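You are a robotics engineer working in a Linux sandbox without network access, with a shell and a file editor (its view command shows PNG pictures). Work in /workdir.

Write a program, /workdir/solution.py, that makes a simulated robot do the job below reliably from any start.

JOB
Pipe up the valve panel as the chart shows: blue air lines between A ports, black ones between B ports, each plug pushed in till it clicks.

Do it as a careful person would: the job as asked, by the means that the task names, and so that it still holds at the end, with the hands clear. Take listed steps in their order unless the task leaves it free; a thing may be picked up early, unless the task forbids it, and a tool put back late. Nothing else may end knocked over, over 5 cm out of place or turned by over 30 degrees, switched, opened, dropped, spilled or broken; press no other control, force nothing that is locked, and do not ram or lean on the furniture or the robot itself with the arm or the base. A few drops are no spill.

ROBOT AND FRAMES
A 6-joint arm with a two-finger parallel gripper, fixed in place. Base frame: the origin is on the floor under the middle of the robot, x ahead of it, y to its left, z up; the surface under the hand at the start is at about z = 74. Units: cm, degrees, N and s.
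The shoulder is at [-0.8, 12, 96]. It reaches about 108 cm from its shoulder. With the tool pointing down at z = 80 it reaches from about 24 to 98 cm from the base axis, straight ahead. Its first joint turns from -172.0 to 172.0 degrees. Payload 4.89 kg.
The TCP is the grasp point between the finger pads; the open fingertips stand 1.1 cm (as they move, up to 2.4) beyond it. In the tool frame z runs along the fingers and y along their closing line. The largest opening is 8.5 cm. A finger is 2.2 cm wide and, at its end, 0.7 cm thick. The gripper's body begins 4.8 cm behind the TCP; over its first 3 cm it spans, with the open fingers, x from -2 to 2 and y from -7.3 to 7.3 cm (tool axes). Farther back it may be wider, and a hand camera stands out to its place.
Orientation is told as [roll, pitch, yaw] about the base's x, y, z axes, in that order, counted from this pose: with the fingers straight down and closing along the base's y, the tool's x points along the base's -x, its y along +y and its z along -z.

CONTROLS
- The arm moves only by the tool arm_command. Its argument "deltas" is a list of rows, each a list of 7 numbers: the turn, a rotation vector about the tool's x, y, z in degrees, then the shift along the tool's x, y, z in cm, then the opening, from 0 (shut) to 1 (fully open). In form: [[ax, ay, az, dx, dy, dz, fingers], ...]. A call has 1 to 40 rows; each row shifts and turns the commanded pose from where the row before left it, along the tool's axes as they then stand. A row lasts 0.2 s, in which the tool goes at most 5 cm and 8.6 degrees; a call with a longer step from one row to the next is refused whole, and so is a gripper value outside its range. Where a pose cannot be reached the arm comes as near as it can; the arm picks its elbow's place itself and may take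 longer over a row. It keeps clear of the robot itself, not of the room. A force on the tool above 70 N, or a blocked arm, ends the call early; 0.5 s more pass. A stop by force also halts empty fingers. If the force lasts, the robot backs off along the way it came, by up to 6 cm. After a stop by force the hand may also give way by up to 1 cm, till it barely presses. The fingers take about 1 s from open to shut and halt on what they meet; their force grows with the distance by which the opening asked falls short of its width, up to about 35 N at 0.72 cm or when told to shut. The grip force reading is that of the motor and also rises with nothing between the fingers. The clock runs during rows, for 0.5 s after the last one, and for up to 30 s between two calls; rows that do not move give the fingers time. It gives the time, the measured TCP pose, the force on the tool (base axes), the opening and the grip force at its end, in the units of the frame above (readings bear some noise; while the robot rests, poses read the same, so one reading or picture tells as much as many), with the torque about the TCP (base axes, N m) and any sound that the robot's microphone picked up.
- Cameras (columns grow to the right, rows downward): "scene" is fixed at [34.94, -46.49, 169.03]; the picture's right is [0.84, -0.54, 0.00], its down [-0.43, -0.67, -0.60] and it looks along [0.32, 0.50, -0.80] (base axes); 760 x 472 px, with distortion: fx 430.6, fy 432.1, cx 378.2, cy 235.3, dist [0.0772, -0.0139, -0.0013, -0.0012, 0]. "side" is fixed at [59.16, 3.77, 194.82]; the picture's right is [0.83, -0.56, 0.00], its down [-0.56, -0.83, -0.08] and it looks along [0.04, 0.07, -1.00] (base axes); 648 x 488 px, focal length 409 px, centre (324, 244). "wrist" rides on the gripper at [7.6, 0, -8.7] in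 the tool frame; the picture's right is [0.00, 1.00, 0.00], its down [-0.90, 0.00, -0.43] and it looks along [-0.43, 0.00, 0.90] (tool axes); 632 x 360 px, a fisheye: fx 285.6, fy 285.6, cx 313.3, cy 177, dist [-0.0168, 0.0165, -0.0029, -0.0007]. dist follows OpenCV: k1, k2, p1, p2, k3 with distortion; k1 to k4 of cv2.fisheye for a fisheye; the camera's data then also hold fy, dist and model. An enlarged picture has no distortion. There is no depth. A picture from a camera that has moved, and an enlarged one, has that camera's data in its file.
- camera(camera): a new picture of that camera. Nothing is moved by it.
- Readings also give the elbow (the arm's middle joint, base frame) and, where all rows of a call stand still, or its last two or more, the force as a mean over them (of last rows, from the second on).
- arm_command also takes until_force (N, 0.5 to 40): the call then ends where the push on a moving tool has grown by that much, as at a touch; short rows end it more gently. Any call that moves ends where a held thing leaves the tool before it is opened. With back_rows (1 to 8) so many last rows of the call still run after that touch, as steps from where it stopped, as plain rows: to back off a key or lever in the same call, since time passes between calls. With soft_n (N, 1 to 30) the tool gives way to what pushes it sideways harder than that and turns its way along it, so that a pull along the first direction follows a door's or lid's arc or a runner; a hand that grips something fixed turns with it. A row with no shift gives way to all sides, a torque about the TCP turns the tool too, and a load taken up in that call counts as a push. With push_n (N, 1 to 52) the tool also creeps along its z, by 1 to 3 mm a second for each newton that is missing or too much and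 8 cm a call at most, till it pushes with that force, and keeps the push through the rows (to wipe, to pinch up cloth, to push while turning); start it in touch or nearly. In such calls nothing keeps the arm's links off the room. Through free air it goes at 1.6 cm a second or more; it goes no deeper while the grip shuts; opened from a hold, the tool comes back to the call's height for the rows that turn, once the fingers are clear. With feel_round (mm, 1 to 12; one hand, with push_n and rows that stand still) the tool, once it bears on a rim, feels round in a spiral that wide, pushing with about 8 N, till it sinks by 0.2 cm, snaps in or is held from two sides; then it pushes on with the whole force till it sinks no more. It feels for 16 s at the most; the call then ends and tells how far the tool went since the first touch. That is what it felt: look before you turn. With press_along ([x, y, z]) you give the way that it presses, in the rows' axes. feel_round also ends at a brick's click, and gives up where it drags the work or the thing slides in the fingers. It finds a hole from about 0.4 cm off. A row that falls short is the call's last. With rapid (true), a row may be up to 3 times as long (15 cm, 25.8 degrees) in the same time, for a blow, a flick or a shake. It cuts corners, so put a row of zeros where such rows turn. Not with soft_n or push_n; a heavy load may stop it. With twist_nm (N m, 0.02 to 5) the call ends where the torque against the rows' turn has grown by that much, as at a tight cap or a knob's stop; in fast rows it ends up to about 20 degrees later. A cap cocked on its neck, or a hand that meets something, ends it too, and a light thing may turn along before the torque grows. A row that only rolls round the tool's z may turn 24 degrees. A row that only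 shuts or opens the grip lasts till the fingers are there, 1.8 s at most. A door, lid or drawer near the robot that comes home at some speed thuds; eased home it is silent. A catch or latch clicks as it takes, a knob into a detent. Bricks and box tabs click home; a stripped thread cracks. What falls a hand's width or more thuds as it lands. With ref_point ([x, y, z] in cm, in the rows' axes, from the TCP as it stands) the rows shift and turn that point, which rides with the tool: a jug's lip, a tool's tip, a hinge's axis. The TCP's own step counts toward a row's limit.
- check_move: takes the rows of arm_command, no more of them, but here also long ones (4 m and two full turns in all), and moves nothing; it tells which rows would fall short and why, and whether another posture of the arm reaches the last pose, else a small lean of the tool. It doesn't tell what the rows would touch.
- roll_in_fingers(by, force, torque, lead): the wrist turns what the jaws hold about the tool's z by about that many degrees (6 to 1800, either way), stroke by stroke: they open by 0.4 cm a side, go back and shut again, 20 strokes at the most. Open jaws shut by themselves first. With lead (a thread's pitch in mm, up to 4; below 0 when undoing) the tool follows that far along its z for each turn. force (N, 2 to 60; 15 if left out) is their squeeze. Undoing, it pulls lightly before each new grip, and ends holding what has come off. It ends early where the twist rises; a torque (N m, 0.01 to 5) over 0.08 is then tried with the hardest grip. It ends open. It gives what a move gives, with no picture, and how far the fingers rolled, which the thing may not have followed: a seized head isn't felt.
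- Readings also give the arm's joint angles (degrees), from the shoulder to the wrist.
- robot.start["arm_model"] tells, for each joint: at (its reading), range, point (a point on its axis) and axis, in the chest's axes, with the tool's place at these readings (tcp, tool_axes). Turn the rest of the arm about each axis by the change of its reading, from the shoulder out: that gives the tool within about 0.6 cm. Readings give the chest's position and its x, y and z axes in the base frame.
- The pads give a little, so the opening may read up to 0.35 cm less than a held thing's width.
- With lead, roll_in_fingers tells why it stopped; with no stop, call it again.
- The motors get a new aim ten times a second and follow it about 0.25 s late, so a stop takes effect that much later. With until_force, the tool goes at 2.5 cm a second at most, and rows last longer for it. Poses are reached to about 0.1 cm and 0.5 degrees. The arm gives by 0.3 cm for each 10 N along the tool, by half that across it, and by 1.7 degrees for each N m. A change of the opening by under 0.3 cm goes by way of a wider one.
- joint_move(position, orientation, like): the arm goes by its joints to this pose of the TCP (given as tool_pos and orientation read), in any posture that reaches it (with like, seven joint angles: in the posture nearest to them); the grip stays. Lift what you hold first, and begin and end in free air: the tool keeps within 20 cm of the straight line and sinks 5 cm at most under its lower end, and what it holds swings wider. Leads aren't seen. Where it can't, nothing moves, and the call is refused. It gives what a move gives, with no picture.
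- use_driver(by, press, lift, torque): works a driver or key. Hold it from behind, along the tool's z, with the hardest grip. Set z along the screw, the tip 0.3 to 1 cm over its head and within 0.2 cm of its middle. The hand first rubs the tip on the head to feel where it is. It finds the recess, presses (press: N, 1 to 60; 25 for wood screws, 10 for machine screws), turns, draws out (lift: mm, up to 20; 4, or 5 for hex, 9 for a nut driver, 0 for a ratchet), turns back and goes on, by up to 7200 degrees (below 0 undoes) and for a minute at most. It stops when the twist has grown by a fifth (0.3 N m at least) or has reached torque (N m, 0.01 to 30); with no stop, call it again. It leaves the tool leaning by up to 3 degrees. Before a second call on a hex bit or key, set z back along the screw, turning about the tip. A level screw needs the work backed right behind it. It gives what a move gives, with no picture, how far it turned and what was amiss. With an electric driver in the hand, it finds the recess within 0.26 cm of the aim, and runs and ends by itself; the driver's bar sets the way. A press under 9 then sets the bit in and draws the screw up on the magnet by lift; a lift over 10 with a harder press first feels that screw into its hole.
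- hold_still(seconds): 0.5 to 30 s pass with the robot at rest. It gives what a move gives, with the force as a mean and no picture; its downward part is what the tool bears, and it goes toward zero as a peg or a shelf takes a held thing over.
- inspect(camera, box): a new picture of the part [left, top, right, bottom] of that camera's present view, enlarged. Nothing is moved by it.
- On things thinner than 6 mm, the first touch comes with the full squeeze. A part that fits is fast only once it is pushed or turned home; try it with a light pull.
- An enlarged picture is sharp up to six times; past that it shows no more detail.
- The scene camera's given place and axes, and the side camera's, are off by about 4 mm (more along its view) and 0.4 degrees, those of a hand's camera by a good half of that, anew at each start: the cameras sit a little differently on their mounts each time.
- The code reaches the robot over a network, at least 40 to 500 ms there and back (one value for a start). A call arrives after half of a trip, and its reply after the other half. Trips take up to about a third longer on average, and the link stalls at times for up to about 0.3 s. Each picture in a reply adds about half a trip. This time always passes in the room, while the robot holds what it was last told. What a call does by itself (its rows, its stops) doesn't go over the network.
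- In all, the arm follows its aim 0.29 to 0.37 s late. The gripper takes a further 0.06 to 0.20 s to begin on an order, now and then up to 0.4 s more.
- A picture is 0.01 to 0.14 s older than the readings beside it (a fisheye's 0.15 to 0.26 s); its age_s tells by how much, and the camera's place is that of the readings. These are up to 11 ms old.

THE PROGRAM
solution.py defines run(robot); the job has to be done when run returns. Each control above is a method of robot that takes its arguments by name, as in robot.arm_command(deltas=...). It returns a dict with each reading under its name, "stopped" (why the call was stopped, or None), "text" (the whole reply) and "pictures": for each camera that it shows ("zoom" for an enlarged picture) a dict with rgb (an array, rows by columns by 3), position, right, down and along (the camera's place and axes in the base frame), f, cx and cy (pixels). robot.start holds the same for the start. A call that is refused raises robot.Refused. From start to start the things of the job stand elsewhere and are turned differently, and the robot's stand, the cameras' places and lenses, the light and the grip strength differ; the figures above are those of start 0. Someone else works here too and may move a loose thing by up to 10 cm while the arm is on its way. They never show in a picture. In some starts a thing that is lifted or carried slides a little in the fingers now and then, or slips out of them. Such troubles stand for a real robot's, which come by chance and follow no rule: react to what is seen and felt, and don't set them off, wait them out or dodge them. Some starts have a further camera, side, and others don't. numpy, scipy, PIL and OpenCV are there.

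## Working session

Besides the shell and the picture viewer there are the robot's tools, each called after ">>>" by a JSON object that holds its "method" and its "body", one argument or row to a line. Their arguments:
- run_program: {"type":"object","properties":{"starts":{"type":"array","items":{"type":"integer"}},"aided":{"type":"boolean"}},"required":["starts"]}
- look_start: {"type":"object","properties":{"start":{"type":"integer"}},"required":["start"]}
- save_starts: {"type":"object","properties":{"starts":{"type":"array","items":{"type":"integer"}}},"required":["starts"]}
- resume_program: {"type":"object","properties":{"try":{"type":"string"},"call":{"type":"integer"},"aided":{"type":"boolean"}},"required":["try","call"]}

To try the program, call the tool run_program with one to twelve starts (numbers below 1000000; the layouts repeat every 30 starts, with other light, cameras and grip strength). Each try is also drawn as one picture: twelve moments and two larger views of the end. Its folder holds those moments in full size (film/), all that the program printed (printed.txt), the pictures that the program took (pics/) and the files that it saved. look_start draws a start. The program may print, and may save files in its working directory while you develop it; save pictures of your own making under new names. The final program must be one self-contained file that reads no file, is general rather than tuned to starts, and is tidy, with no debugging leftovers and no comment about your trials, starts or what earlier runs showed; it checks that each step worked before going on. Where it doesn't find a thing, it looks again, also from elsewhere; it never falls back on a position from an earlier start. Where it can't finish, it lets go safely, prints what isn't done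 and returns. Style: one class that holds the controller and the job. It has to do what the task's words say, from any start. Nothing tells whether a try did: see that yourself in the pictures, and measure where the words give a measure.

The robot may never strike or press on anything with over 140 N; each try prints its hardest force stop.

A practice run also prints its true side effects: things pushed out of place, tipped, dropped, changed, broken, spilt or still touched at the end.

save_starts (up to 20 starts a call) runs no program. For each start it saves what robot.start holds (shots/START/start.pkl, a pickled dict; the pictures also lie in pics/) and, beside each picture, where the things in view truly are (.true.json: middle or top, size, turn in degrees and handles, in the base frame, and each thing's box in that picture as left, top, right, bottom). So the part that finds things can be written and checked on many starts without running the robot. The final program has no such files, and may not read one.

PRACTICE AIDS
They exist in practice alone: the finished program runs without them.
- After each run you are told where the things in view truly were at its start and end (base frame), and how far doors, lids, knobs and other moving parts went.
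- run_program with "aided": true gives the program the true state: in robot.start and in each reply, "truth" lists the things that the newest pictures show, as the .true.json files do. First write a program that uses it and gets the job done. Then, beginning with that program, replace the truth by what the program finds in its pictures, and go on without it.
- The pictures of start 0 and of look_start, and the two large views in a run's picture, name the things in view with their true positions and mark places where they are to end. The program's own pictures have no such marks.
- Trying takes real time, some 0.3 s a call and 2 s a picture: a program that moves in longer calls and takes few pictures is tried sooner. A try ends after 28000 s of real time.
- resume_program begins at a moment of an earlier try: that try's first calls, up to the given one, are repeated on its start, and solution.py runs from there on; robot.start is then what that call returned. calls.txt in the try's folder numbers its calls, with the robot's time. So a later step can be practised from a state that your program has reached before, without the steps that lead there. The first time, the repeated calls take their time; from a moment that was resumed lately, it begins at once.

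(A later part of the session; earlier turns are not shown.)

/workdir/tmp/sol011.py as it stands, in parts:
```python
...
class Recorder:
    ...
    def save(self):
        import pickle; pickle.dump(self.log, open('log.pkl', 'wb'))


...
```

>>> {"method": "run_program", "body": {
  "starts": [3012,3013,3014,3015,3016,3017,3018,3019,3020,3021,3022,3023]
}}

```text
start 3012: the program ran to its end; ended at 1049 s after 374 calls; force stops 0; side effects: none; picture: runs/027_start3012/film.png
truly, at the start (base frame, cm): blue air line middle [74.1, 53.8, 74.2]; blue air plug middle [89.0, 51.4, 74.6], turned -103.0 degrees; blue air plug middle [81.6, 49.6, 74.6], turned -110.0 degrees; black air line middle [64.3, 51.8, 74.3]; black air plug middle [76.2, 44.6, 74.6], turned -132.0 degrees; black air plug middle [71.4, 45.2, 74.6], turned -126.0 degrees; blue air line middle [61.3, 40.9, 74.2]; blue air plug middle [75.9, 37.7, 74.6], turned -108.0 degrees; blue air plug middle [68.7, 36.3, 74.6], turned -108.0 degrees; black air line middle [66.8, -22.6, 74.7]; black air plug middle [81.7, -23.0, 74.6], turned -100.0 degrees; black air plug middle [74.7, -25.3, 74.6], turned -101.0 degrees; blue air line middle [58.9, -26.5, 74.2]; blue air plug middle [73.6, -29.4, 74.6], turned -107.0 degrees; blue air plug middle [66.4, -30.9, 74.6], turned -107.0 degrees; black air line middle [75.4, -38.8, 74.2]
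truly, at the end (base frame, cm): blue air line middle [50.5, 17.8, 75.6]; blue air plug middle [61.5, 27.9, 77.6], turned -90.0 degrees; blue air plug middle [61.4, 10.4, 77.6], turned -90.0 degrees; black air line middle [51.7, 2.5, 75.3]; black air plug middle [61.5, 15.7, 77.6], turned -90.0 degrees; black air plug middle [61.5, -8.8, 77.6], turned -90.0 degrees; blue air line middle [52.2, 8.3, 75.5]; blue air plug middle [61.5, -5.0, 77.6], turned -90.0 degrees; blue air plug middle [61.5, 19.5, 77.6], turned 90.0 degrees; black air line middle [50.9, -11.6, 75.6]; black air plug middle [61.5, -1.1, 77.6], turned -90.0 degrees; black air plug middle [61.5, -17.9, 77.6], turned -90.0 degrees; blue air line middle [50.5, -5.3, 76.5]; blue air plug middle [61.5, -14.1, 77.6], turned 90.0 degrees; blue air plug middle [61.5, 2.7, 77.6], turned -90.0 degrees; black air line middle [51.2, 13.2, 75.9]
All six air lines are plugged in as the chart shows.

start 3013: the program ran to its end; ended at 938 s after 384 calls; force stops 0; side effects: none; picture: runs/027_start3013/film.png
truly, at the start (base frame, cm): blue air line middle [70.7, 57.3, 74.2]; blue air plug middle [84.4, 51.4, 74.6], turned -119.0 degrees; blue air plug middle [77.1, 51.4, 74.6], turned -119.0 degrees; black air line middle [65.5, 48.8, 74.2]; black air plug middle [80.4, 45.0, 74.6], turned -102.0 degrees; black air plug middle [71.6, 43.3, 74.6], turned -117.0 degrees; blue air line middle [68.4, 39.9, 74.2]; blue air plug middle [83.2, 38.1, 74.6], turned -100.0 degrees; blue air plug middle [76.5, 36.2, 74.6], turned -103.0 degrees; black air line middle [72.2, -24.1, 74.2]; black air plug middle [87.0, -22.1, 74.6], turned -88.0 degrees; black air plug middle [80.6, -25.9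, 74.6], turned -88.0 degrees; blue air line middle [59.7, -32.8, 74.2]; blue air plug middle [74.7, -32.9, 74.6], turned -95.0 degrees; blue air plug middle [67.9, -35.8, 74.6], turned -96.0 degrees; black air line middle [67.5, -43.1, 74.2]
truly, at the end (base frame, cm): blue air line middle [51.6, 6.3, 75.5]; blue air plug middle [61.5, 19.5, 77.6], turned -90.0 degrees; blue air plug middle [61.5, -5.0, 77.6], turned -90.0 degrees; black air line middle [51.7, 2.5, 75.4]; black air plug middle [61.5, 15.7, 77.6], turned -90.0 degrees; black air plug middle [61.5, -8.8, 77.6], turned -90.0 degrees; blue air line middle [50.9, 21.0, 75.8]; blue air plug middle [61.5, 10.4, 77.6], turned -90.0 degrees; blue air plug middle [61.5, 27.9, 77.6], turned 90.0 degrees; black air line middle [50.8, 16.7, 76.1]; black air plug middle [61.5, 6.6, 77.6], turned 91.0 degrees; black air plug middle [61.5, 24.1, 77.6], turned 90.0 degrees; blue air line middle [50.9, -4.7, 76.4]; blue air plug middle [61.5, -14.1, 77.6], turned 90.0 degrees; blue air plug middle [61.5, 2.7, 77.6], turned -90.0 degrees; black air line middle [51.0, -8.7, 76.6]
All six air lines are plugged in as the chart shows.

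start 3014: the program ran to its end; ended at 962 s after 358 calls; force stops 0; side effects: none; picture: runs/027_start3014/film.png
truly, at the start (base frame, cm): blue air line middle [49.0, 45.7, 74.3]; blue air plug middle [64.2, 46.1, 74.6], turned -93.0 degrees; blue air plug middle [56.9, 43.4, 74.6], turned -92.0 degrees; black air line middle [47.4, 40.5, 74.3]; black air plug middle [61.4, 35.6, 74.6], turned -114.0 degrees; black air plug middle [54.3, 34.9, 74.6], turned -116.0 degrees; blue air line middle [48.2, 25.5, 74.2]; blue air plug middle [62.6, 29.7, 74.6], turned -79.0 degrees; blue air plug middle [56.9, 25.0, 74.6], turned -79.0 degrees; black air line middle [60.3, -33.9, 74.2]; black air plug middle [75.3, -34.9, 74.6], turned -103.0 degrees; black air plug middle [68.1, -36.7, 74.6], turned -102.0 degrees; blue air line middle [70.6, -40.1, 74.2]; blue air plug middle [84.7, -34.7, 74.6], turned -75.0 degrees; blue air plug middle [79.2, -39.9, 74.6], turned -76.0 degrees; black air line middle [63.9, -43.0, 74.4]
truly, at the end (base frame, cm): blue air line middle [45.7, 7.6, 75.6]; blue air plug middle [56.5, 17.9, 77.6], turned -90.0 degrees; blue air plug middle [56.5, 0.4, 77.6], turned -90.0 degrees; black air line middle [47.0, -6.1, 76.2]; black air plug middle [56.5, -18.8, 77.6], turned 90.0 degrees; black air plug middle [56.5, 5.7, 77.6], turned -90.0 degrees; blue air line middle [47.1, -1.8, 75.4]; blue air plug middle [56.5, -15.0, 77.6], turned -90.0 degrees; blue air plug middle [56.5, 9.5, 77.6], turned 90.0 degrees; black air line middle [46.0, 2.9, 76.0]; black air plug middle [56.5, 14.1, 77.6], turned -90.0 degrees; black air plug middle [56.5, -3.4, 77.6], turned -90.0 degrees; blue air line middle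 [45.6, -15.6, 76.3]; blue air plug middle [56.5, -24.1, 77.6], turned 90.0 degrees; blue air plug middle [56.5, -7.3, 77.6], turned -90.0 degrees; black air line middle [46.2, -18.4, 76.6]
All six air lines are plugged in as the chart shows.

start 3015: the program ran to its end; ended at 928 s after 377 calls; force stops 0; side effects: none; picture: runs/027_start3015/film.png
truly, at the start (base frame, cm): blue air line middle [65.9, 51.6, 74.2]; blue air plug middle [80.8, 53.5, 74.6], turned -89.0 degrees; blue air plug middle [74.3, 49.7, 74.6], turned -88.0 degrees; black air line middle [57.2, 46.2, 74.6]; black air plug middle [71.1, 42.5, 74.6], turned 79.0 degrees; black air plug middle [64.8, 42.3, 74.6], turned 58.0 degrees; blue air line middle [68.7, 34.1, 74.2]; blue air plug middle [82.7, 37.6, 74.6], turned -69.0 degrees; blue air plug middle [77.8, 32.0, 74.6], turned -69.0 degrees; black air line middle [51.3, -21.5, 74.2]; black air plug middle [65.5, -26.2, 74.6], turned -114.0 degrees; black air plug middle [58.2, -26.8, 74.6], turned -114.0 degrees; blue air line middle [51.7, -32.4, 74.2]; blue air plug middle [66.7, -31.4, 74.6], turned -91.0 degrees; blue air plug middle [60.1, -34.7, 74.6], turned -91.0 degrees; black air line middle [67.1, -32.0, 74.3]
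truly, at the end (base frame, cm): blue air line middle [46.5, 6.4, 75.7]; blue air plug middle [56.5, 19.5, 77.6], turned -90.0 degrees; blue air plug middle [56.4, -5.0, 77.6], turned -90.0 degrees; black air line middle [46.7, 4.3, 75.6]; black air plug middle [56.4, -8.8, 77.6], turned 89.0 degrees; black air plug middle [56.5, 15.7, 77.6], turned 90.0 degrees; blue air line middle [45.9, 18.2, 76.1]; blue air plug middle [56.5, 27.9, 77.6], turned -88.0 degrees; blue air plug middle [56.5, 10.4, 77.6], turned 90.0 degrees; black air line middle [45.5, 13.9, 76.2]; black air plug middle [56.4, 24.1, 77.6], turned -90.0 degrees; black air plug middle [56.4, 6.6, 77.6], turned -90.0 degrees; blue air line middle [45.5, -5.5, 76.8]; blue air plug middle [56.5, -14.1, 77.5], turned 90.0 degrees; blue air plug middle [56.4, 2.7, 77.6], turned -90.0 degrees; black air line middle [46.0, -10.4, 76.0]
All six air lines are plugged in as the chart shows.

start 3016: the program ran to its end; ended at 985 s after 387 calls; force stops 0; side effects: none; picture: runs/027_start3016/film.png
truly, at the start (base frame, cm): blue air line middle [14.4, 77.2, 74.2]; blue air plug middle [18.8, 91.6, 74.6], turned -23.0 degrees; blue air plug middle [19.4, 84.1, 74.6], turned -22.0 degrees; black air line middle [13.4, 66.1, 74.7]; black air plug middle [24.1, 76.4, 74.6], turned 140.0 degrees; black air plug middle [19.7, 70.9, 74.6], turned 118.0 degrees; blue air line middle [21.5, 66.9, 74.2]; blue air plug middle [29.5, 79.5, 74.6], turned -38.0 degrees; blue air plug middle [28.3, 72.2, 74.6], turned -38.0 degrees; black air line middle [58.8, 17.4, 74.4]; black air plug middle [69.4, 27.8, 74.6], turned -57.0 degrees; black air plug middle [66.4, 21.2, 74.6], turned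 -47.0 degrees; blue air line middle [60.7, 16.2, 74.3]; blue air plug middle [74.4, 21.6, 74.6], turned -76.0 degrees; blue air plug middle [69.7, 16.4, 74.6], turned -73.0 degrees; black air line middle [73.2, 13.5, 74.2]
truly, at the end (base frame, cm): blue air line middle [35.6, 37.5, 75.4]; blue air plug middle [33.2, 53.7, 77.6], turned -45.0 degrees; blue air plug middle [50.6, 36.4, 77.6], turned -45.0 degrees; black air line middle [37.0, 36.0, 76.1]; black air plug middle [53.2, 33.7, 77.6], turned 135.0 degrees; black air plug middle [35.9, 51.0, 77.6], turned 135.0 degrees; blue air line middle [24.7, 47.9, 76.2]; blue air plug middle [39.7, 47.3, 77.6], turned -45.0 degrees; blue air plug middle [27.3, 59.7, 77.6], turned 135.0 degrees; black air line middle [29.7, 41.9, 76.0]; black air plug middle [30.0, 57.0, 77.6], turned -45.0 degrees; black air plug middle [42.4, 44.6, 77.6], turned -45.0 degrees; blue air line middle [43.5, 28.0, 76.1]; blue air plug middle [57.0, 30.0, 77.6], turned 135.0 degrees; blue air plug middle [45.1, 41.9, 77.6], turned -45.0 degrees; black air line middle [45.8, 26.5, 76.7]
All six air lines are plugged in as the chart shows.

start 3017: the program ran to its end; ended at 1029 s after 381 calls; force stops 0; side effects: none; picture: runs/027_start3017/film.png
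truly, at the start (base frame, cm): blue air line middle [54.6, 40.0, 74.2]; blue air plug middle [67.9, 46.8, 74.6], turned -68.0 degrees; blue air plug middle [63.2, 41.2, 74.6], turned -68.0 degrees; black air line middle [52.1, 32.6, 74.2]; black air plug middle [66.8, 35.5, 74.6], turned -84.0 degrees; black air plug middle [60.7, 31.4, 74.6], turned -84.0 degrees; blue air line middle [69.7, 24.8, 74.2]; blue air plug middle [83.9, 28.9, 74.6], turned -73.0 degrees; blue air plug middle [78.7, 23.7, 74.6], turned -73.0 degrees; black air line middle [56.9, -37.5, 74.2]; black air plug middle [71.6, -34.7, 74.6], turned -85.0 degrees; black air plug middle [65.5, -38.7, 74.6], turned -85.0 degrees; blue air line middle [70.7, -44.2, 74.2]; blue air plug middle [83.2, -35.9, 74.6], turned -62.0 degrees; blue air plug middle [79.1, -42.0, 74.6], turned -62.0 degrees; black air line middle [58.9, -58.9, 74.2]
truly, at the end (base frame, cm): blue air line middle [46.6, -3.7, 75.5]; blue air plug middle [56.5, 9.5, 77.6], turned -90.0 degrees; blue air plug middle [56.5, -15.0, 77.6], turned -90.0 degrees; black air line middle [46.8, -7.7, 75.4]; black air plug middle [56.5, 5.7, 77.6], turned -90.0 degrees; black air plug middle [56.5, -18.8, 77.6], turned -90.0 degrees; blue air line middle [45.5, 8.2, 75.6]; blue air plug middle [56.5, 17.9, 77.6], turned -90.0 degrees; blue air plug middle [56.5, 0.4, 77.6], turned -90.0 degrees; black air line middle [45.6, -18.8, 76.2]; black air plug middle [56.5, -27.9, 77.6], turned 90.0 degrees; black air plug middle [56.5, -11.1, 77.6], turned -90.0 degrees; blue air line middle [45.9, -15.0, 77.0]; blue air plug middle [56.5, -24.1, 77.6], turned 72.0 degrees; blue air plug middle [56.5, -7.3, 77.6], turned -90.0 degrees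; black air line middle [45.7, 3.7, 75.7]
All six air lines are plugged in as the chart shows.

start 3018: the program ran to its end; ended at 984 s after 400 calls; force stops 0; side effects: none; picture: runs/027_start3018/film.png
truly, at the start (base frame, cm): blue air line middle [55.8, 60.3, 74.2]; blue air plug middle [69.5, 66.3, 74.6], turned -72.0 degrees; blue air plug middle [64.5, 60.9, 74.6], turned -72.0 degrees; black air line middle [57.4, 51.8, 74.2]; black air plug middle [72.1, 54.9, 74.6], turned -84.0 degrees; black air plug middle [66.0, 50.7, 74.6], turned -84.0 degrees; blue air line middle [66.4, 45.9, 74.2]; blue air plug middle [81.3, 46.9, 74.6], turned -91.0 degrees; blue air plug middle [74.7, 43.6, 74.6], turned -91.0 degrees; black air line middle [51.8, -12.6, 74.2]; black air plug middle [65.7, -18.2, 74.6], turned -117.0 degrees; black air plug middle [58.3, -18.3, 74.6], turned -117.0 degrees; blue air line middle [48.5, -19.7, 74.2]; blue air plug middle [62.8, -24.1, 74.6], turned -112.0 degrees; blue air plug middle [55.5, -24.9, 74.6], turned -113.0 degrees; black air line middle [70.4, -27.9, 74.2]
truly, at the end (base frame, cm): blue air line middle [47.2, 18.3, 75.5]; blue air plug middle [56.5, 5.0, 77.6], turned -90.0 degrees; blue air plug middle [56.5, 29.5, 77.6], turned 90.0 degrees; black air line middle [46.6, 12.7, 75.4]; black air plug middle [56.5, 25.7, 77.6], turned -90.0 degrees; black air plug middle [56.5, 1.2, 77.6], turned -90.0 degrees; blue air line middle [45.7, 27.6, 75.7]; blue air plug middle [56.5, 37.9, 77.6], turned -90.0 degrees; blue air plug middle [56.5, 20.4, 77.6], turned -90.0 degrees; black air line middle [45.8, 1.2, 76.4]; black air plug middle [56.5, -7.9, 77.6], turned 90.0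 degrees; black air plug middle [56.5, 8.9, 77.6], turned -90.0 degrees; blue air line middle [45.7, 5.1, 76.3]; blue air plug middle [56.5, -4.1, 77.6], turned 90.0 degrees; blue air plug middle [56.5, 12.7, 77.6], turned -90.0 degrees; black air line middle [45.7, 23.6, 75.9]
All six air lines are plugged in as the chart shows.

start 3019: the program ran to its end; ended at 1041 s after 422 calls; force stops 0; side effects: none; picture: runs/027_start3019/film.png
truly, at the start (base frame, cm): blue air line middle [48.9, 43.3, 74.2]; blue air plug middle [63.4, 47.2, 74.6], turned -80.0 degrees; blue air plug middle [57.6, 42.6, 74.6], turned -80.0 degrees; black air line middle [59.6, 35.5, 74.4]; black air plug middle [74.4, 36.9, 74.6], turned -97.0 degrees; black air plug middle [67.9, 34.7, 74.7], turned -80.0 degrees; blue air line middle [60.3, 32.5, 74.4]; blue air plug middle [74.0, 26.3, 74.6], turned -120.0 degrees; blue air plug middle [66.5, 26.5, 74.6], turned -121.0 degrees; black air line middle [67.8, -34.4, 74.5]; black air plug middle [81.4, -29.9, 74.6], turned -68.0 degrees; black air plug middle [76.7, -35.6, 74.6], turned -68.0 degrees; blue air line middle [52.5, -38.0, 74.2]; blue air plug middle [67.2, -40.4, 74.6], turned -105.0 degrees; blue air plug middle [60.1, -42.1, 74.6], turned -105.0 degrees; black air line middle [62.8, -50.6, 74.2]
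truly, at the end (base frame, cm): blue air line middle [46.7, -3.5, 75.3]; blue air plug middle [56.5, 9.5, 77.6], turned -90.0 degrees; blue air plug middle [56.5, -15.0, 77.6], turned -90.0 degrees; black air line middle [46.8, -5.7, 75.7]; black air plug middle [56.5, -18.8, 77.6], turned -90.0 degrees; black air plug middle [56.5, 5.7, 77.6], turned 90.0 degrees; blue air line middle [45.7, 7.6, 75.6]; blue air plug middle [56.5, 17.9, 77.6], turned -90.0 degrees; blue air plug middle [56.5, 0.4, 77.6], turned -90.0 degrees; black air line middle [45.4, 4.8, 75.9]; black air plug middle [56.5, 14.1, 77.6], turned -90.0 degrees; black air plug middle [56.5, -3.4, 77.6], turned -90.0 degrees; blue air line middle [45.8, -14.9, 76.4]; blue air plug middle [56.5, -24.1, 77.6], turned 90.0 degrees; blue air plug middle [56.5, -7.3, 77.6], turned -90.0 degrees; black air line middle [45.9, -19.1, 76.6]
All six air lines are plugged in as the chart shows.

start 3020: the program ran to its end; ended at 1076 s after 406 calls; force stops 0; side effects: none; picture: runs/027_start3020/film.png
truly, at the start (base frame, cm): blue air line middle [66.6, 41.6, 74.2]; blue air plug middle [81.6, 42.3, 74.6], turned -92.0 degrees; blue air plug middle [74.8, 39.0, 74.6], turned -94.0 degrees; black air line middle [51.6, 39.2, 74.2]; black air plug middle [65.2, 34.1, 74.6], turned -115.0 degrees; black air plug middle [59.5, 35.4, 74.6], turned -112.0 degrees; blue air line middle [63.5, 31.7, 74.2]; blue air plug middle [78.4, 30.4, 74.6], turned -100.0 degrees; blue air plug middle [71.4, 28.2, 74.6], turned -101.0 degrees; black air line middle [69.5, -36.8, 74.2]; black air plug middle [82.6, -30.8, 74.6], turned -59.0 degrees; black air plug middle [78.8, -37.2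, 74.6], turned -59.0 degrees; blue air line middle [55.2, -44.4, 74.2]; blue air plug middle [69.5, -40.1, 74.6], turned -79.0 degrees; blue air plug middle [63.8, -44.9, 74.6], turned -79.0 degrees; black air line middle [56.6, -53.3, 74.2]
truly, at the end (base frame, cm): blue air line middle [45.7, 7.7, 75.4]; blue air plug middle [56.5, 17.9, 77.6], turned -90.0 degrees; blue air plug middle [56.5, 0.4, 77.6], turned -91.0 degrees; black air line middle [46.5, -7.2, 75.7]; black air plug middle [56.5, 5.7, 77.6], turned -90.0 degrees; black air plug middle [56.5, -18.8, 77.6], turned -90.0 degrees; blue air line middle [46.7, -3.4, 75.4]; blue air plug middle [56.5, 9.5, 77.6], turned -91.0 degrees; blue air plug middle [56.5, -15.0, 77.6], turned -90.0 degrees; black air line middle [45.4, 5.0, 75.9]; black air plug middle [56.5, 14.1, 77.6], turned -90.0 degrees; black air plug middle [56.5, -3.4, 77.6], turned -90.0 degrees; blue air line middle [45.7, -14.9, 76.4]; blue air plug middle [56.5, -24.1, 77.6], turned 90.0 degrees; blue air plug middle [56.5, -7.3, 77.6], turned -90.0 degrees; black air line middle [45.7, -18.6, 76.5]
All six air lines are plugged in as the chart shows.

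start 3021: the program ran to its end; ended at 1036 s after 365 calls; force stops 0; side effects: none; picture: runs/027_start3021/film.png
truly, at the start (base frame, cm): blue air line middle [81.1, 5.1, 74.2]; blue air plug middle [86.8, -8.8, 74.6], turned -163.0 degrees; blue air plug middle [81.6, -3.6, 74.6], turned -163.0 degrees; black air line middle [68.9, -4.4, 74.2]; black air plug middle [78.7, -15.6, 74.6], turned -144.0 degrees; black air plug middle [72.1, -12.4, 74.6], turned -144.0 degrees; blue air line middle [63.3, -14.8, 74.2]; blue air plug middle [76.1, -22.5, 74.6], turned -126.0 degrees; blue air plug middle [68.8, -21.5, 74.6], turned -127.0 degrees; black air line middle [27.4, -61.6, 74.2]; black air plug middle [36.7, -73.3, 74.6], turned -147.0 degrees; black air plug middle [30.3, -69.6, 74.6], turned -146.0 degrees; blue air line middle [25.4, -74.2, 74.5]; blue air plug middle [39.3, -78.2, 74.6], turned -115.0 degrees; blue air plug middle [33.3, -78.8, 74.7], turned -114.0 degrees; black air line middle [25.7, -74.8, 74.3]
truly, at the end (base frame, cm): blue air line middle [41.1, -31.9, 75.3]; blue air plug middle [57.3, -29.7, 77.6], turned -135.0 degrees; blue air plug middle [40.0, -47.0, 77.6], turned -135.0 degrees; black air line middle [39.7, -33.8, 75.9]; black air plug middle [37.3, -49.7, 77.6], turned -135.0 degrees; black air plug middle [54.6, -32.4, 77.6], turned 45.0 degrees; blue air line middle [51.0, -22.9, 77.1]; blue air plug middle [50.8, -36.1, 77.6], turned -135.0 degrees; blue air plug middle [63.2, -23.7, 77.6], turned 45.0 degrees; black air line middle [30.1, -42.1, 76.6]; black air plug middle [30.8, -56.1, 77.6], turned 45.0 degrees; black air plug middle [42.7, -44.2, 77.6], turned -135.0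 degrees; blue air line middle [30.8, -40.6, 75.7]; blue air plug middle [45.4, -41.6, 77.6], turned -135.0 degrees; blue air plug middle [33.5, -53.4, 77.6], turned -135.0 degrees; black air line middle [46.6, -24.8, 75.7]
All six air lines are plugged in as the chart shows.

start 3022: the program ran to its end; ended at 1089 s after 429 calls; force stops 0; side effects: none; picture: runs/027_start3022/film.png
truly, at the start (base frame, cm): blue air line middle [55.9, 45.0, 74.3]; blue air plug middle [67.5, 53.4, 74.6], turned -62.0 degrees; blue air plug middle [63.9, 49.3, 74.6], turned -52.0 degrees; black air line middle [53.5, 45.4, 74.5]; black air plug middle [68.1, 40.3, 74.6], turned -104.0 degrees; black air plug middle [59.0, 39.8, 74.7], turned -116.0 degrees; blue air line middle [48.1, 37.6, 74.4]; blue air plug middle [59.7, 28.8, 74.6], turned -138.0 degrees; blue air plug middle [54.8, 32.4, 74.6], turned -114.0 degrees; black air line middle [63.5, -32.0, 74.5]; black air plug middle [77.5, -27.6, 74.6], turned -81.0 degrees; black air plug middle [71.5, -29.6, 74.6], turned -68.0 degrees; blue air line middle [62.8, -34.5, 74.2]; blue air plug middle [77.7, -36.2, 74.6], turned -100.0 degrees; blue air plug middle [70.5, -38.3, 74.6], turned -102.0 degrees; black air line middle [47.6, -52.3, 74.2]
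truly, at the end (base frame, cm): blue air line middle [46.9, 3.5, 75.5]; blue air plug middle [56.5, -10.0, 77.6], turned -90.0 degrees; blue air plug middle [56.5, 14.5, 77.6], turned 90.0 degrees; black air line middle [47.0, -0.4, 75.6]; black air plug middle [56.5, -13.8, 77.6], turned -90.0 degrees; black air plug middle [56.5, 10.7, 77.6], turned 90.0 degrees; blue air line middle [45.6, 13.4, 76.3]; blue air plug middle [56.5, 22.9, 77.6], turned -90.0 degrees; blue air plug middle [56.5, 5.4, 77.6], turned 90.0 degrees; black air line middle [45.6, 11.4, 75.8]; black air plug middle [56.5, 1.6, 77.6], turned 90.0 degrees; black air plug middle [56.5, 19.1, 77.6], turned 90.0 degrees; blue air line middle [45.5, -10.6, 76.3]; blue air plug middle [56.5, -19.1, 77.6], turned 90.0 degrees; blue air plug middle [56.5, -2.3, 77.6], turned -90.0 degrees; black air line middle [46.0, -13.4, 76.6]
Setback: a move ended early (stopped in row 1: the held thing left the tool; the commanded pose is now the measured one).
All six air lines are plugged in as the chart shows.

start 3023: the program ran to its end; ended at 1002 s after 393 calls; force stops 0; side effects: none; picture: runs/027_start3023/film.png
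truly, at the start (base frame, cm): blue air line middle [63.5, 43.0, 74.2]; blue air plug middle [77.0, 49.5, 74.6], turned -70.0 degrees; blue air plug middle [72.1, 44.0, 74.6], turned -70.0 degrees; black air line middle [69.1, 32.2, 74.4]; black air plug middle [83.4, 30.3, 74.6], turned -95.0 degrees; black air plug middle [76.7, 27.4, 74.6], turned -95.0 degrees; blue air line middle [59.3, 33.9, 74.2]; blue air plug middle [74.0, 36.5, 74.6], turned -85.0 degrees; blue air plug middle [67.8, 32.5, 74.6], turned -85.0 degrees; black air line middle [57.7, -31.9, 74.2]; black air plug middle [72.7, -29.6, 74.6], turned -85.0 degrees; black air plug middle [65.6, -32.1, 74.6], turned -79.0 degrees; blue air line middle [58.3, -36.2, 74.4]; blue air plug middle [73.2, -35.0, 74.6], turned -88.0 degrees; blue air plug middle [66.8, -38.5, 74.6], turned -93.0 degrees; black air line middle [58.0, -50.7, 74.2]
truly, at the end (base frame, cm): blue air line middle [46.7, 0.9, 75.6]; blue air plug middle [56.5, 14.5, 77.6], turned -90.0 degrees; blue air plug middle [56.5, -10.0, 77.6], turned -90.0 degrees; black air line middle [46.7, -1.3, 75.7]; black air plug middle [56.5, 10.7, 77.6], turned -90.0 degrees; black air plug middle [56.5, -13.8, 77.6], turned -90.0 degrees; blue air line middle [46.0, 16.2, 76.0]; blue air plug middle [56.5, 5.4, 77.6], turned -90.0 degrees; blue air plug middle [56.5, 22.9, 77.6], turned 90.0 degrees; black air line middle [45.5, 10.8, 76.2]; black air plug middle [56.5, 1.6, 77.6], turned 90.0 degrees; black air plug middle [56.5, 19.1, 77.6], turned 90.0 degrees; blue air line middle [45.8, -9.9, 76.4]; blue air plug middle [56.5, -19.1, 77.6], turned 90.0 degrees; blue air plug middle [56.5, -2.3, 77.6], turned -90.0 degrees; black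 air line middle [45.6, -16.3, 75.8]
All six air lines are plugged in as the chart shows.
```

```bash
cd /workdir && cmp solution.py tmp/final.py && echo same && ls runs | tail -14 && cat > tmp/m27.py <<'EOF'
import sys, glob
from PIL import Image, ImageDraw
run=sys.argv[1]
dirs=sorted(glob.glob(f'runs/{run}_start*'))
for part in range(0,len(dirs),6):
    tiles=[]
    for d in dirs[part:part+6]:
        z=sorted(glob.glob(d+'/pics/*_zoom.png'))[-2:]
        row=[]
        for p in z:
            im=Image.open(p).convert('RGB')
            im=im.resize((780,int(im.height*780/im.width)))
            ImageDraw.Draw(im).text((4,4),d[-4:]+' '+p.split('/')[-1],fill=(255,255,0))
            row.append(im)
        tiles.append(row)
    h=max(i.height for r in tiles for i in r)
    M=Image.new('RGB',(1560,h*len(tiles)))
    for r,row in enumerate(tiles):
        for c,im in enumerate(row):
            M.paste(im,(780*c,h*r))
    M.save(f'tmp/ends_{run}_{part//6}.png'); print(M.size)
EOF
python3 tmp/m27.py 027; cat runs/027_start3022/printed.txt; grep -n "left the tool" runs/027_start3022/calls.txt | head
```

```text
same
026_start3010
026_start3011
027_start3012
027_start3013
027_start3014
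027_start3015
027_start3016
027_start3017
027_start3018
027_start3019
027_start3020
027_start3021
027_start3022
027_start3023
(1560, 4680)
(1560, 4680)
Setback: a move ended early (stopped in row 1: the held thing left the tool; the commanded pose is now the measured one).
All six air lines are plugged in as the chart shows.
```

>>> {"method": "run_program", "body": {
  "starts": [3024,3025,3026,3027,3028,3029]
}}

```text
start 3024: the program ran to its end; ended at 1444 s after 597 calls; force stops 0; side effects: none; picture: runs/028_start3024/film.png
truly, at the start (base frame, cm): blue air line middle [52.1, 54.0, 74.2]; blue air plug middle [66.4, 58.7, 74.6], turned -77.0 degrees; blue air plug middle [60.8, 53.8, 74.6], turned -77.0 degrees; black air line middle [64.9, 58.9, 74.3]; black air plug middle [78.7, 54.9, 74.6], turned -103.0 degrees; black air plug middle [71.6, 52.9, 74.6], turned -103.0 degrees; blue air line middle [66.6, 49.8, 74.2]; blue air plug middle [81.3, 46.5, 74.6], turned -118.0 degrees; blue air plug middle [73.9, 46.4, 74.6], turned -118.0 degrees; black air line middle [72.2, -13.7, 74.2]; black air plug middle [87.1, -12.6, 74.6], turned -94.0 degrees; black air plug middle [80.4, -15.5, 74.6], turned -94.0 degrees; blue air line middle [58.7, -24.4, 74.2]; blue air plug middle [73.5, -22.0, 74.6], turned -86.0 degrees; blue air plug middle [67.2, -26.0, 74.6], turned -86.0 degrees; black air line middle [66.9, -35.5, 74.2]
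truly, at the end (base frame, cm): blue air line middle [52.0, 18.2, 75.4]; blue air plug middle [61.5, 5.0, 77.6], turned -90.0 degrees; blue air plug middle [61.5, 29.5, 77.6], turned 90.0 degrees; black air line middle [51.6, 12.9, 75.6]; black air plug middle [61.5, 25.7, 77.6], turned -90.0 degrees; black air plug middle [61.4, 1.2, 77.6], turned -91.0 degrees; blue air line middle [51.2, 31.6, 75.8]; blue air plug middle [61.5, 20.4, 77.6], turned -90.0 degrees; blue air plug middle [61.5, 37.9, 77.6], turned 90.0 degrees; black air line middle [51.7, 24.5, 76.4]; black air plug middle [61.5, 34.1, 77.6], turned 90.0 degrees; black air plug middle [61.5, 16.6, 77.6], turned 89.0 degrees; blue air line middle [50.6, 4.8, 76.2]; blue air plug middle [61.5, -4.1, 77.6], turned 90.0 degrees; blue air plug middle [61.5, 12.7, 77.6], turned -90.0 degrees; black air line middle [50.5, -0.8, 75.6]
Setback: something lay in the fingers' way to a hose.
Setback: something lay in the fingers' way to a hose.
All six air lines are plugged in as the chart shows.

start 3025: the program ran to its end; ended at 1196 s after 470 calls; force stops 0; side effects: none; picture: runs/028_start3025/film.png
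truly, at the start (base frame, cm): blue air line middle [55.5, 62.0, 74.2]; blue air plug middle [70.4, 60.7, 74.6], turned -100.0 degrees; blue air plug middle [63.4, 58.4, 74.6], turned -100.0 degrees; black air line middle [72.3, 41.2, 74.7]; black air plug middle [85.5, 44.2, 74.6], turned -63.0 degrees; black air plug middle [81.2, 38.1, 74.6], turned -63.0 degrees; blue air line middle [60.9, 48.7, 74.2]; blue air plug middle [75.1, 43.9, 74.6], turned -114.0 degrees; blue air plug middle [67.7, 43.4, 74.6], turned -114.0 degrees; black air line middle [72.9, -17.1, 74.7]; black air plug middle [87.7, -15.7, 74.6], turned -92.0 degrees; black air plug middle [81.1, -18.9, 74.6], turned -93.0 degrees; blue air line middle [62.9, -25.9, 74.2]; blue air plug middle [77.9, -25.5, 74.6], turned -94.0 degrees; blue air plug middle [71.1, -28.5, 74.6], turned -94.0 degrees; black air line middle [51.4, -31.7, 74.2]
truly, at the end (base frame, cm): blue air line middle [51.6, 11.3, 75.5]; blue air plug middle [61.5, 24.5, 77.6], turned -90.0 degrees; blue air plug middle [61.5, 0.0, 77.6], turned -90.0 degrees; black air line middle [53.7, 8.5, 76.4]; black air plug middle [61.5, 20.7, 77.6], turned 90.0 degrees; black air plug middle [61.5, -3.8, 77.6], turned 90.0 degrees; blue air line middle [50.6, 22.7, 76.1]; blue air plug middle [61.5, 32.9, 77.6], turned -90.0 degrees; blue air plug middle [61.5, 15.4, 77.6], turned -90.0 degrees; black air line middle [50.7, 18.6, 76.2]; black air plug middle [61.5, 29.1, 77.6], turned -90.0 degrees; black air plug middle [61.5, 11.6, 77.6], turned -90.0 degrees; blue air line middle [50.5, -0.6, 76.3]; blue air plug middle [61.5, -9.1, 77.6], turned 90.0 degrees; blue air plug middle [61.5, 7.7, 77.6], turned -90.0 degrees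; black air line middle [51.0, -3.4, 76.6]
Setback: a plug no longer lies where it was seen.
Setback: something lay in the fingers' way to a hose.
All six air lines are plugged in as the chart shows.

start 3026: the program ran to its end; ended at 971 s after 386 calls; force stops 0; side effects: none; picture: runs/028_start3026/film.png
truly, at the start (base frame, cm): blue air line middle [55.4, 63.9, 74.4]; blue air plug middle [70.3, 61.6, 74.7], turned -101.0 degrees; blue air plug middle [62.7, 59.1, 74.7], turned -105.0 degrees; black air line middle [65.7, 59.3, 74.2]; black air plug middle [79.4, 53.5, 74.6], turned -118.0 degrees; black air plug middle [72.1, 53.5, 74.6], turned -118.0 degrees; blue air line middle [53.0, 45.7, 74.2]; blue air plug middle [67.9, 47.6, 74.6], turned -88.0 degrees; blue air plug middle [61.5, 43.9, 74.6], turned -88.0 degrees; black air line middle [71.9, -7.8, 76.4]; black air plug middle [83.8, -14.4, 74.7], turned -116.0 degrees; black air plug middle [76.3, -14.9, 74.6], turned -113.0 degrees; blue air line middle [51.0, -16.9, 74.2]; blue air plug middle [64.8, -22.8, 74.6], turned -119.0 degrees; blue air plug middle [57.4, -22.8, 74.6], turned -119.0 degrees; black air line middle [58.9, -32.2, 74.2]
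truly, at the end (base frame, cm): blue air line middle [45.9, 30.3, 76.4]; blue air plug middle [56.5, 20.4, 77.6], turned -90.0 degrees; blue air plug middle [56.5, 37.9, 77.6], turned 90.0 degrees; black air line middle [47.2, 13.7, 76.1]; black air plug middle [56.5, 1.2, 77.6], turned 91.0 degrees; black air plug middle [56.5, 25.7, 77.6], turned -89.0 degrees; blue air line middle [47.0, 18.7, 75.5]; blue air plug middle [56.5, 5.0, 77.6], turned -90.0 degrees; blue air plug middle [56.5, 29.5, 77.6], turned 90.0 degrees; black air line middle [45.5, 26.6, 76.9]; black air plug middle [56.5, 34.1, 77.6], turned -90.0 degrees; black air plug middle [56.5, 16.6, 77.6], turned -90.0 degrees; blue air line middle [45.7, 5.0, 76.3]; blue air plug middle [56.5, -4.1, 77.6], turned 90.0 degrees; blue air plug middle [56.5, 12.7, 77.6], turned -90.0 degrees; black air line middle [45.5, -0.8, 75.7]
All six air lines are plugged in as the chart shows.

start 3027: the program ran to its end; ended at 904 s after 363 calls; force stops 0; side effects: none; picture: runs/028_start3027/film.png
truly, at the start (base frame, cm): blue air line middle [14.6, 54.7, 74.5]; blue air plug middle [17.3, 69.7, 74.6], turned -15.0 degrees; blue air plug middle [19.1, 61.8, 74.7], turned -20.0 degrees; black air line middle [18.7, 55.3, 74.3]; black air plug middle [30.9, 63.5, 74.6], turned -65.0 degrees; black air plug middle [27.3, 57.9, 74.6], turned -61.0 degrees; blue air line middle [36.9, 58.2, 74.2]; blue air plug middle [41.9, 71.6, 74.6], turned -14.0 degrees; blue air plug middle [43.8, 64.5, 74.6], turned -14.0 degrees; black air line middle [78.3, 13.7, 74.2]; black air plug middle [88.7, 25.3, 74.6], turned -45.0 degrees; black air plug middle [85.7, 16.6, 74.6], turned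 -48.0 degrees; blue air line middle [70.4, 2.5, 74.3]; blue air plug middle [79.8, 14.3, 74.6], turned -46.0 degrees; blue air plug middle [78.3, 6.5, 74.6], turned -45.0 degrees; black air line middle [83.4, -8.3, 74.2]
truly, at the end (base frame, cm): blue air line middle [31.8, 33.2, 75.7]; blue air plug middle [46.7, 33.2, 77.6], turned -45.0 degrees; blue air plug middle [34.4, 45.5, 77.6], turned 135.0 degrees; black air line middle [44.4, 21.7, 76.1]; black air plug middle [60.3, 19.6, 77.6], turned 135.0 degrees; black air plug middle [43.0, 36.9, 77.6], turned -45.0 degrees; blue air line middle [42.0, 23.7, 75.3]; blue air plug middle [40.3, 39.6, 77.6], turned -45.0 degrees; blue air plug middle [57.6, 22.3, 77.6], turned -45.0 degrees; black air line middle [37.1, 27.6, 75.9]; black air plug middle [37.1, 42.8, 77.6], turned -45.0 degrees; black air plug middle [49.4, 30.5, 77.6], turned -45.0 degrees; blue air line middle [50.3, 14.1, 76.3]; blue air plug middle [64.1, 15.8, 77.6], turned 135.0 degrees; blue air plug middle [52.2, 27.7, 77.6], turned -45.0 degrees; black air line middle [52.6, 12.6, 76.6]
All six air lines are plugged in as the chart shows.

start 3028: the program ran to its end; ended at 919 s after 373 calls; force stops 0; side effects: none; picture: runs/028_start3028/film.png
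truly, at the start (base frame, cm): blue air line middle [71.2, 48.1, 74.2]; blue air plug middle [84.8, 41.7, 74.6], turned -121.0 degrees; blue air plug middle [77.4, 42.0, 74.6], turned -121.0 degrees; black air line middle [60.1, 37.6, 74.2]; black air plug middle [74.8, 34.9, 74.6], turned -106.0 degrees; black air plug middle [67.6, 33.3, 74.6], turned -106.0 degrees; blue air line middle [50.1, 31.1, 74.2]; blue air plug middle [64.9, 28.6, 74.6], turned -105.0 degrees; blue air plug middle [57.7, 26.9, 74.6], turned -105.0 degrees; black air line middle [47.4, -32.2, 74.2]; black air plug middle [62.0, -35.5, 74.6], turned -108.0 degrees; black air plug middle [54.7, -36.8, 74.6], turned -108.0 degrees; blue air line middle [69.7, -38.4, 74.2]; blue air plug middle [84.4, -35.6, 74.6], turned -88.0 degrees; blue air plug middle [78.1, -39.3, 74.6], turned -88.0 degrees; black air line middle [56.3, -49.5, 74.2]
truly, at the end (base frame, cm): blue air line middle [45.6, 7.5, 75.7]; blue air plug middle [56.5, 17.9, 77.6], turned -90.0 degrees; blue air plug middle [56.5, 0.4, 77.6], turned -90.0 degrees; black air line middle [46.7, -7.5, 75.5]; black air plug middle [56.5, 5.7, 77.6], turned -90.0 degrees; black air plug middle [56.5, -18.8, 77.6], turned -90.0 degrees; blue air line middle [47.0, -1.7, 75.4]; blue air plug middle [56.4, -15.0, 77.6], turned -90.0 degrees; blue air plug middle [56.5, 9.5, 77.6], turned 90.0 degrees; black air line middle [45.6, 3.7, 75.8]; black air plug middle [56.5, 14.1, 77.6], turned -90.0 degrees; black air plug middle [56.5, -3.4, 77.6], turned -90.0 degrees; blue air line middle [45.6, -15.6, 76.3]; blue air plug middle [56.5, -24.1, 77.6], turned 90.0 degrees; blue air plug middle [56.5, -7.3, 77.6], turned -90.0 degrees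; black air line middle [46.1, -18.3, 76.6]
All six air lines are plugged in as the chart shows.

start 3029: the program ran to its end; ended at 1171 s after 434 calls; force stops 0; side effects: none; picture: runs/028_start3029/film.png
truly, at the start (base frame, cm): blue air line middle [60.7, 45.3, 74.2]; blue air plug middle [74.5, 51.2, 74.6], turned -72.0 degrees; blue air plug middle [69.4, 45.9, 74.6], turned -72.0 degrees; black air line middle [69.8, 39.8, 74.2]; black air plug middle [84.8, 40.5, 74.6], turned -93.0 degrees; black air plug middle [78.1, 37.3, 74.6], turned -93.0 degrees; blue air line middle [79.1, 30.5, 74.2]; blue air plug middle [93.6, 34.5, 74.6], turned -80.0 degrees; blue air plug middle [87.8, 29.9, 74.6], turned -80.0 degrees; black air line middle [77.4, -28.4, 74.2]; black air plug middle [92.4, -29.3, 74.6], turned -108.0 degrees; black air plug middle [85.1, -30.7, 74.6], turned -108.0 degrees; blue air line middle [61.4, -38.0, 74.2]; blue air plug middle [76.4, -37.0, 74.6], turned -92.0 degrees; blue air plug middle [69.8, -40.3, 74.6], turned -92.0 degrees; black air line middle [64.6, -41.3, 74.4]
truly, at the end (base frame, cm): blue air line middle [56.7, 2.0, 75.9]; blue air plug middle [66.5, 14.5, 77.6], turned -90.0 degrees; blue air plug middle [66.5, -10.0, 77.6], turned -90.0 degrees; black air line middle [56.5, -2.1, 75.7]; black air plug middle [66.5, 10.7, 77.6], turned -90.0 degrees; black air plug middle [66.5, -13.8, 77.6], turned -90.0 degrees; blue air line middle [55.8, 15.6, 76.3]; blue air plug middle [66.5, 5.4, 77.6], turned 70.0 degrees; blue air plug middle [66.5, 22.9, 77.6], turned 90.0 degrees; black air line middle [55.8, 8.3, 76.6]; black air plug middle [66.5, 19.1, 77.6], turned -90.0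 degrees; black air plug middle [66.5, 1.6, 77.6], turned -90.0 degrees; blue air line middle [55.7, -9.9, 76.4]; blue air plug middle [66.5, -19.1, 77.6], turned 90.0 degrees; blue air plug middle [66.5, -2.3, 77.6], turned -90.0 degrees; black air line middle [57.1, -12.9, 76.2]
All six air lines are plugged in as the chart shows.
```

```bash
cd /workdir && cat > tmp/m28.py <<'EOF'
import sys, glob
from PIL import Image, ImageDraw
dirs=sorted(glob.glob('runs/027_start*'))+sorted(glob.glob('runs/028_start*'))
W=480
for part in range(0,len(dirs),6):
    ims=[]
    for d in dirs[part:part+6]:
        for p in sorted(glob.glob(d+'/pics/*_zoom.png'))[-2:]:
            im=Image.open(p).convert('RGB')
            im=im.resize((W,int(im.height*W/im.width)), Image.LANCZOS)
            dr=ImageDraw.Draw(im); dr.rectangle((0,0,130,14),fill=(0,0,0))
            dr.text((4,2),d[-4:]+' '+p.split('/')[-1],fill=(255,255,0))
            ims.append(im)
    h=max(i.height for i in ims)
    M=Image.new('RGB',(4*W,h*3))
    for k,im in enumerate(ims):
        M.paste(im,(W*(k%4),h*(k//4)))
    M.save(f'tmp/ends_b_{part//6}.png'); print(M.size)
EOF
python3 tmp/m28.py; head -5 runs/027_start3022/calls.txt | cut -c1-250; ls runs/027_start3022 runs/027_start3022/film; cat runs/028_start3024/printed.txt runs/028_start3025/printed.txt
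```

```text
(1920, 1440)
(1920, 1440)
(1920, 1440)
1 0.9 s arm_command
2 3.3 s arm_command
3 3.5 s camera
4 5.7 s arm_command
5 5.9 s inspect
runs/027_start3022:
calls.txt
film
film.png
pics
printed.txt
solution.py

runs/027_start3022/film:
00_0s.png
01_23s.png
02_67s.png
03_112s.png
04_148s.png
05_208s.png
06_291s.png
07_429s.png
08_554s.png
09_694s.png
10_1004s.png
11_1089s.png
Setback: something lay in the fingers' way to a hose.
Setback: something lay in the fingers' way to a hose.
All six air lines are plugged in as the chart shows.
Setback: a plug no longer lies where it was seen.
Setback: something lay in the fingers' way to a hose.
All six air lines are plugged in as the chart shows.
```

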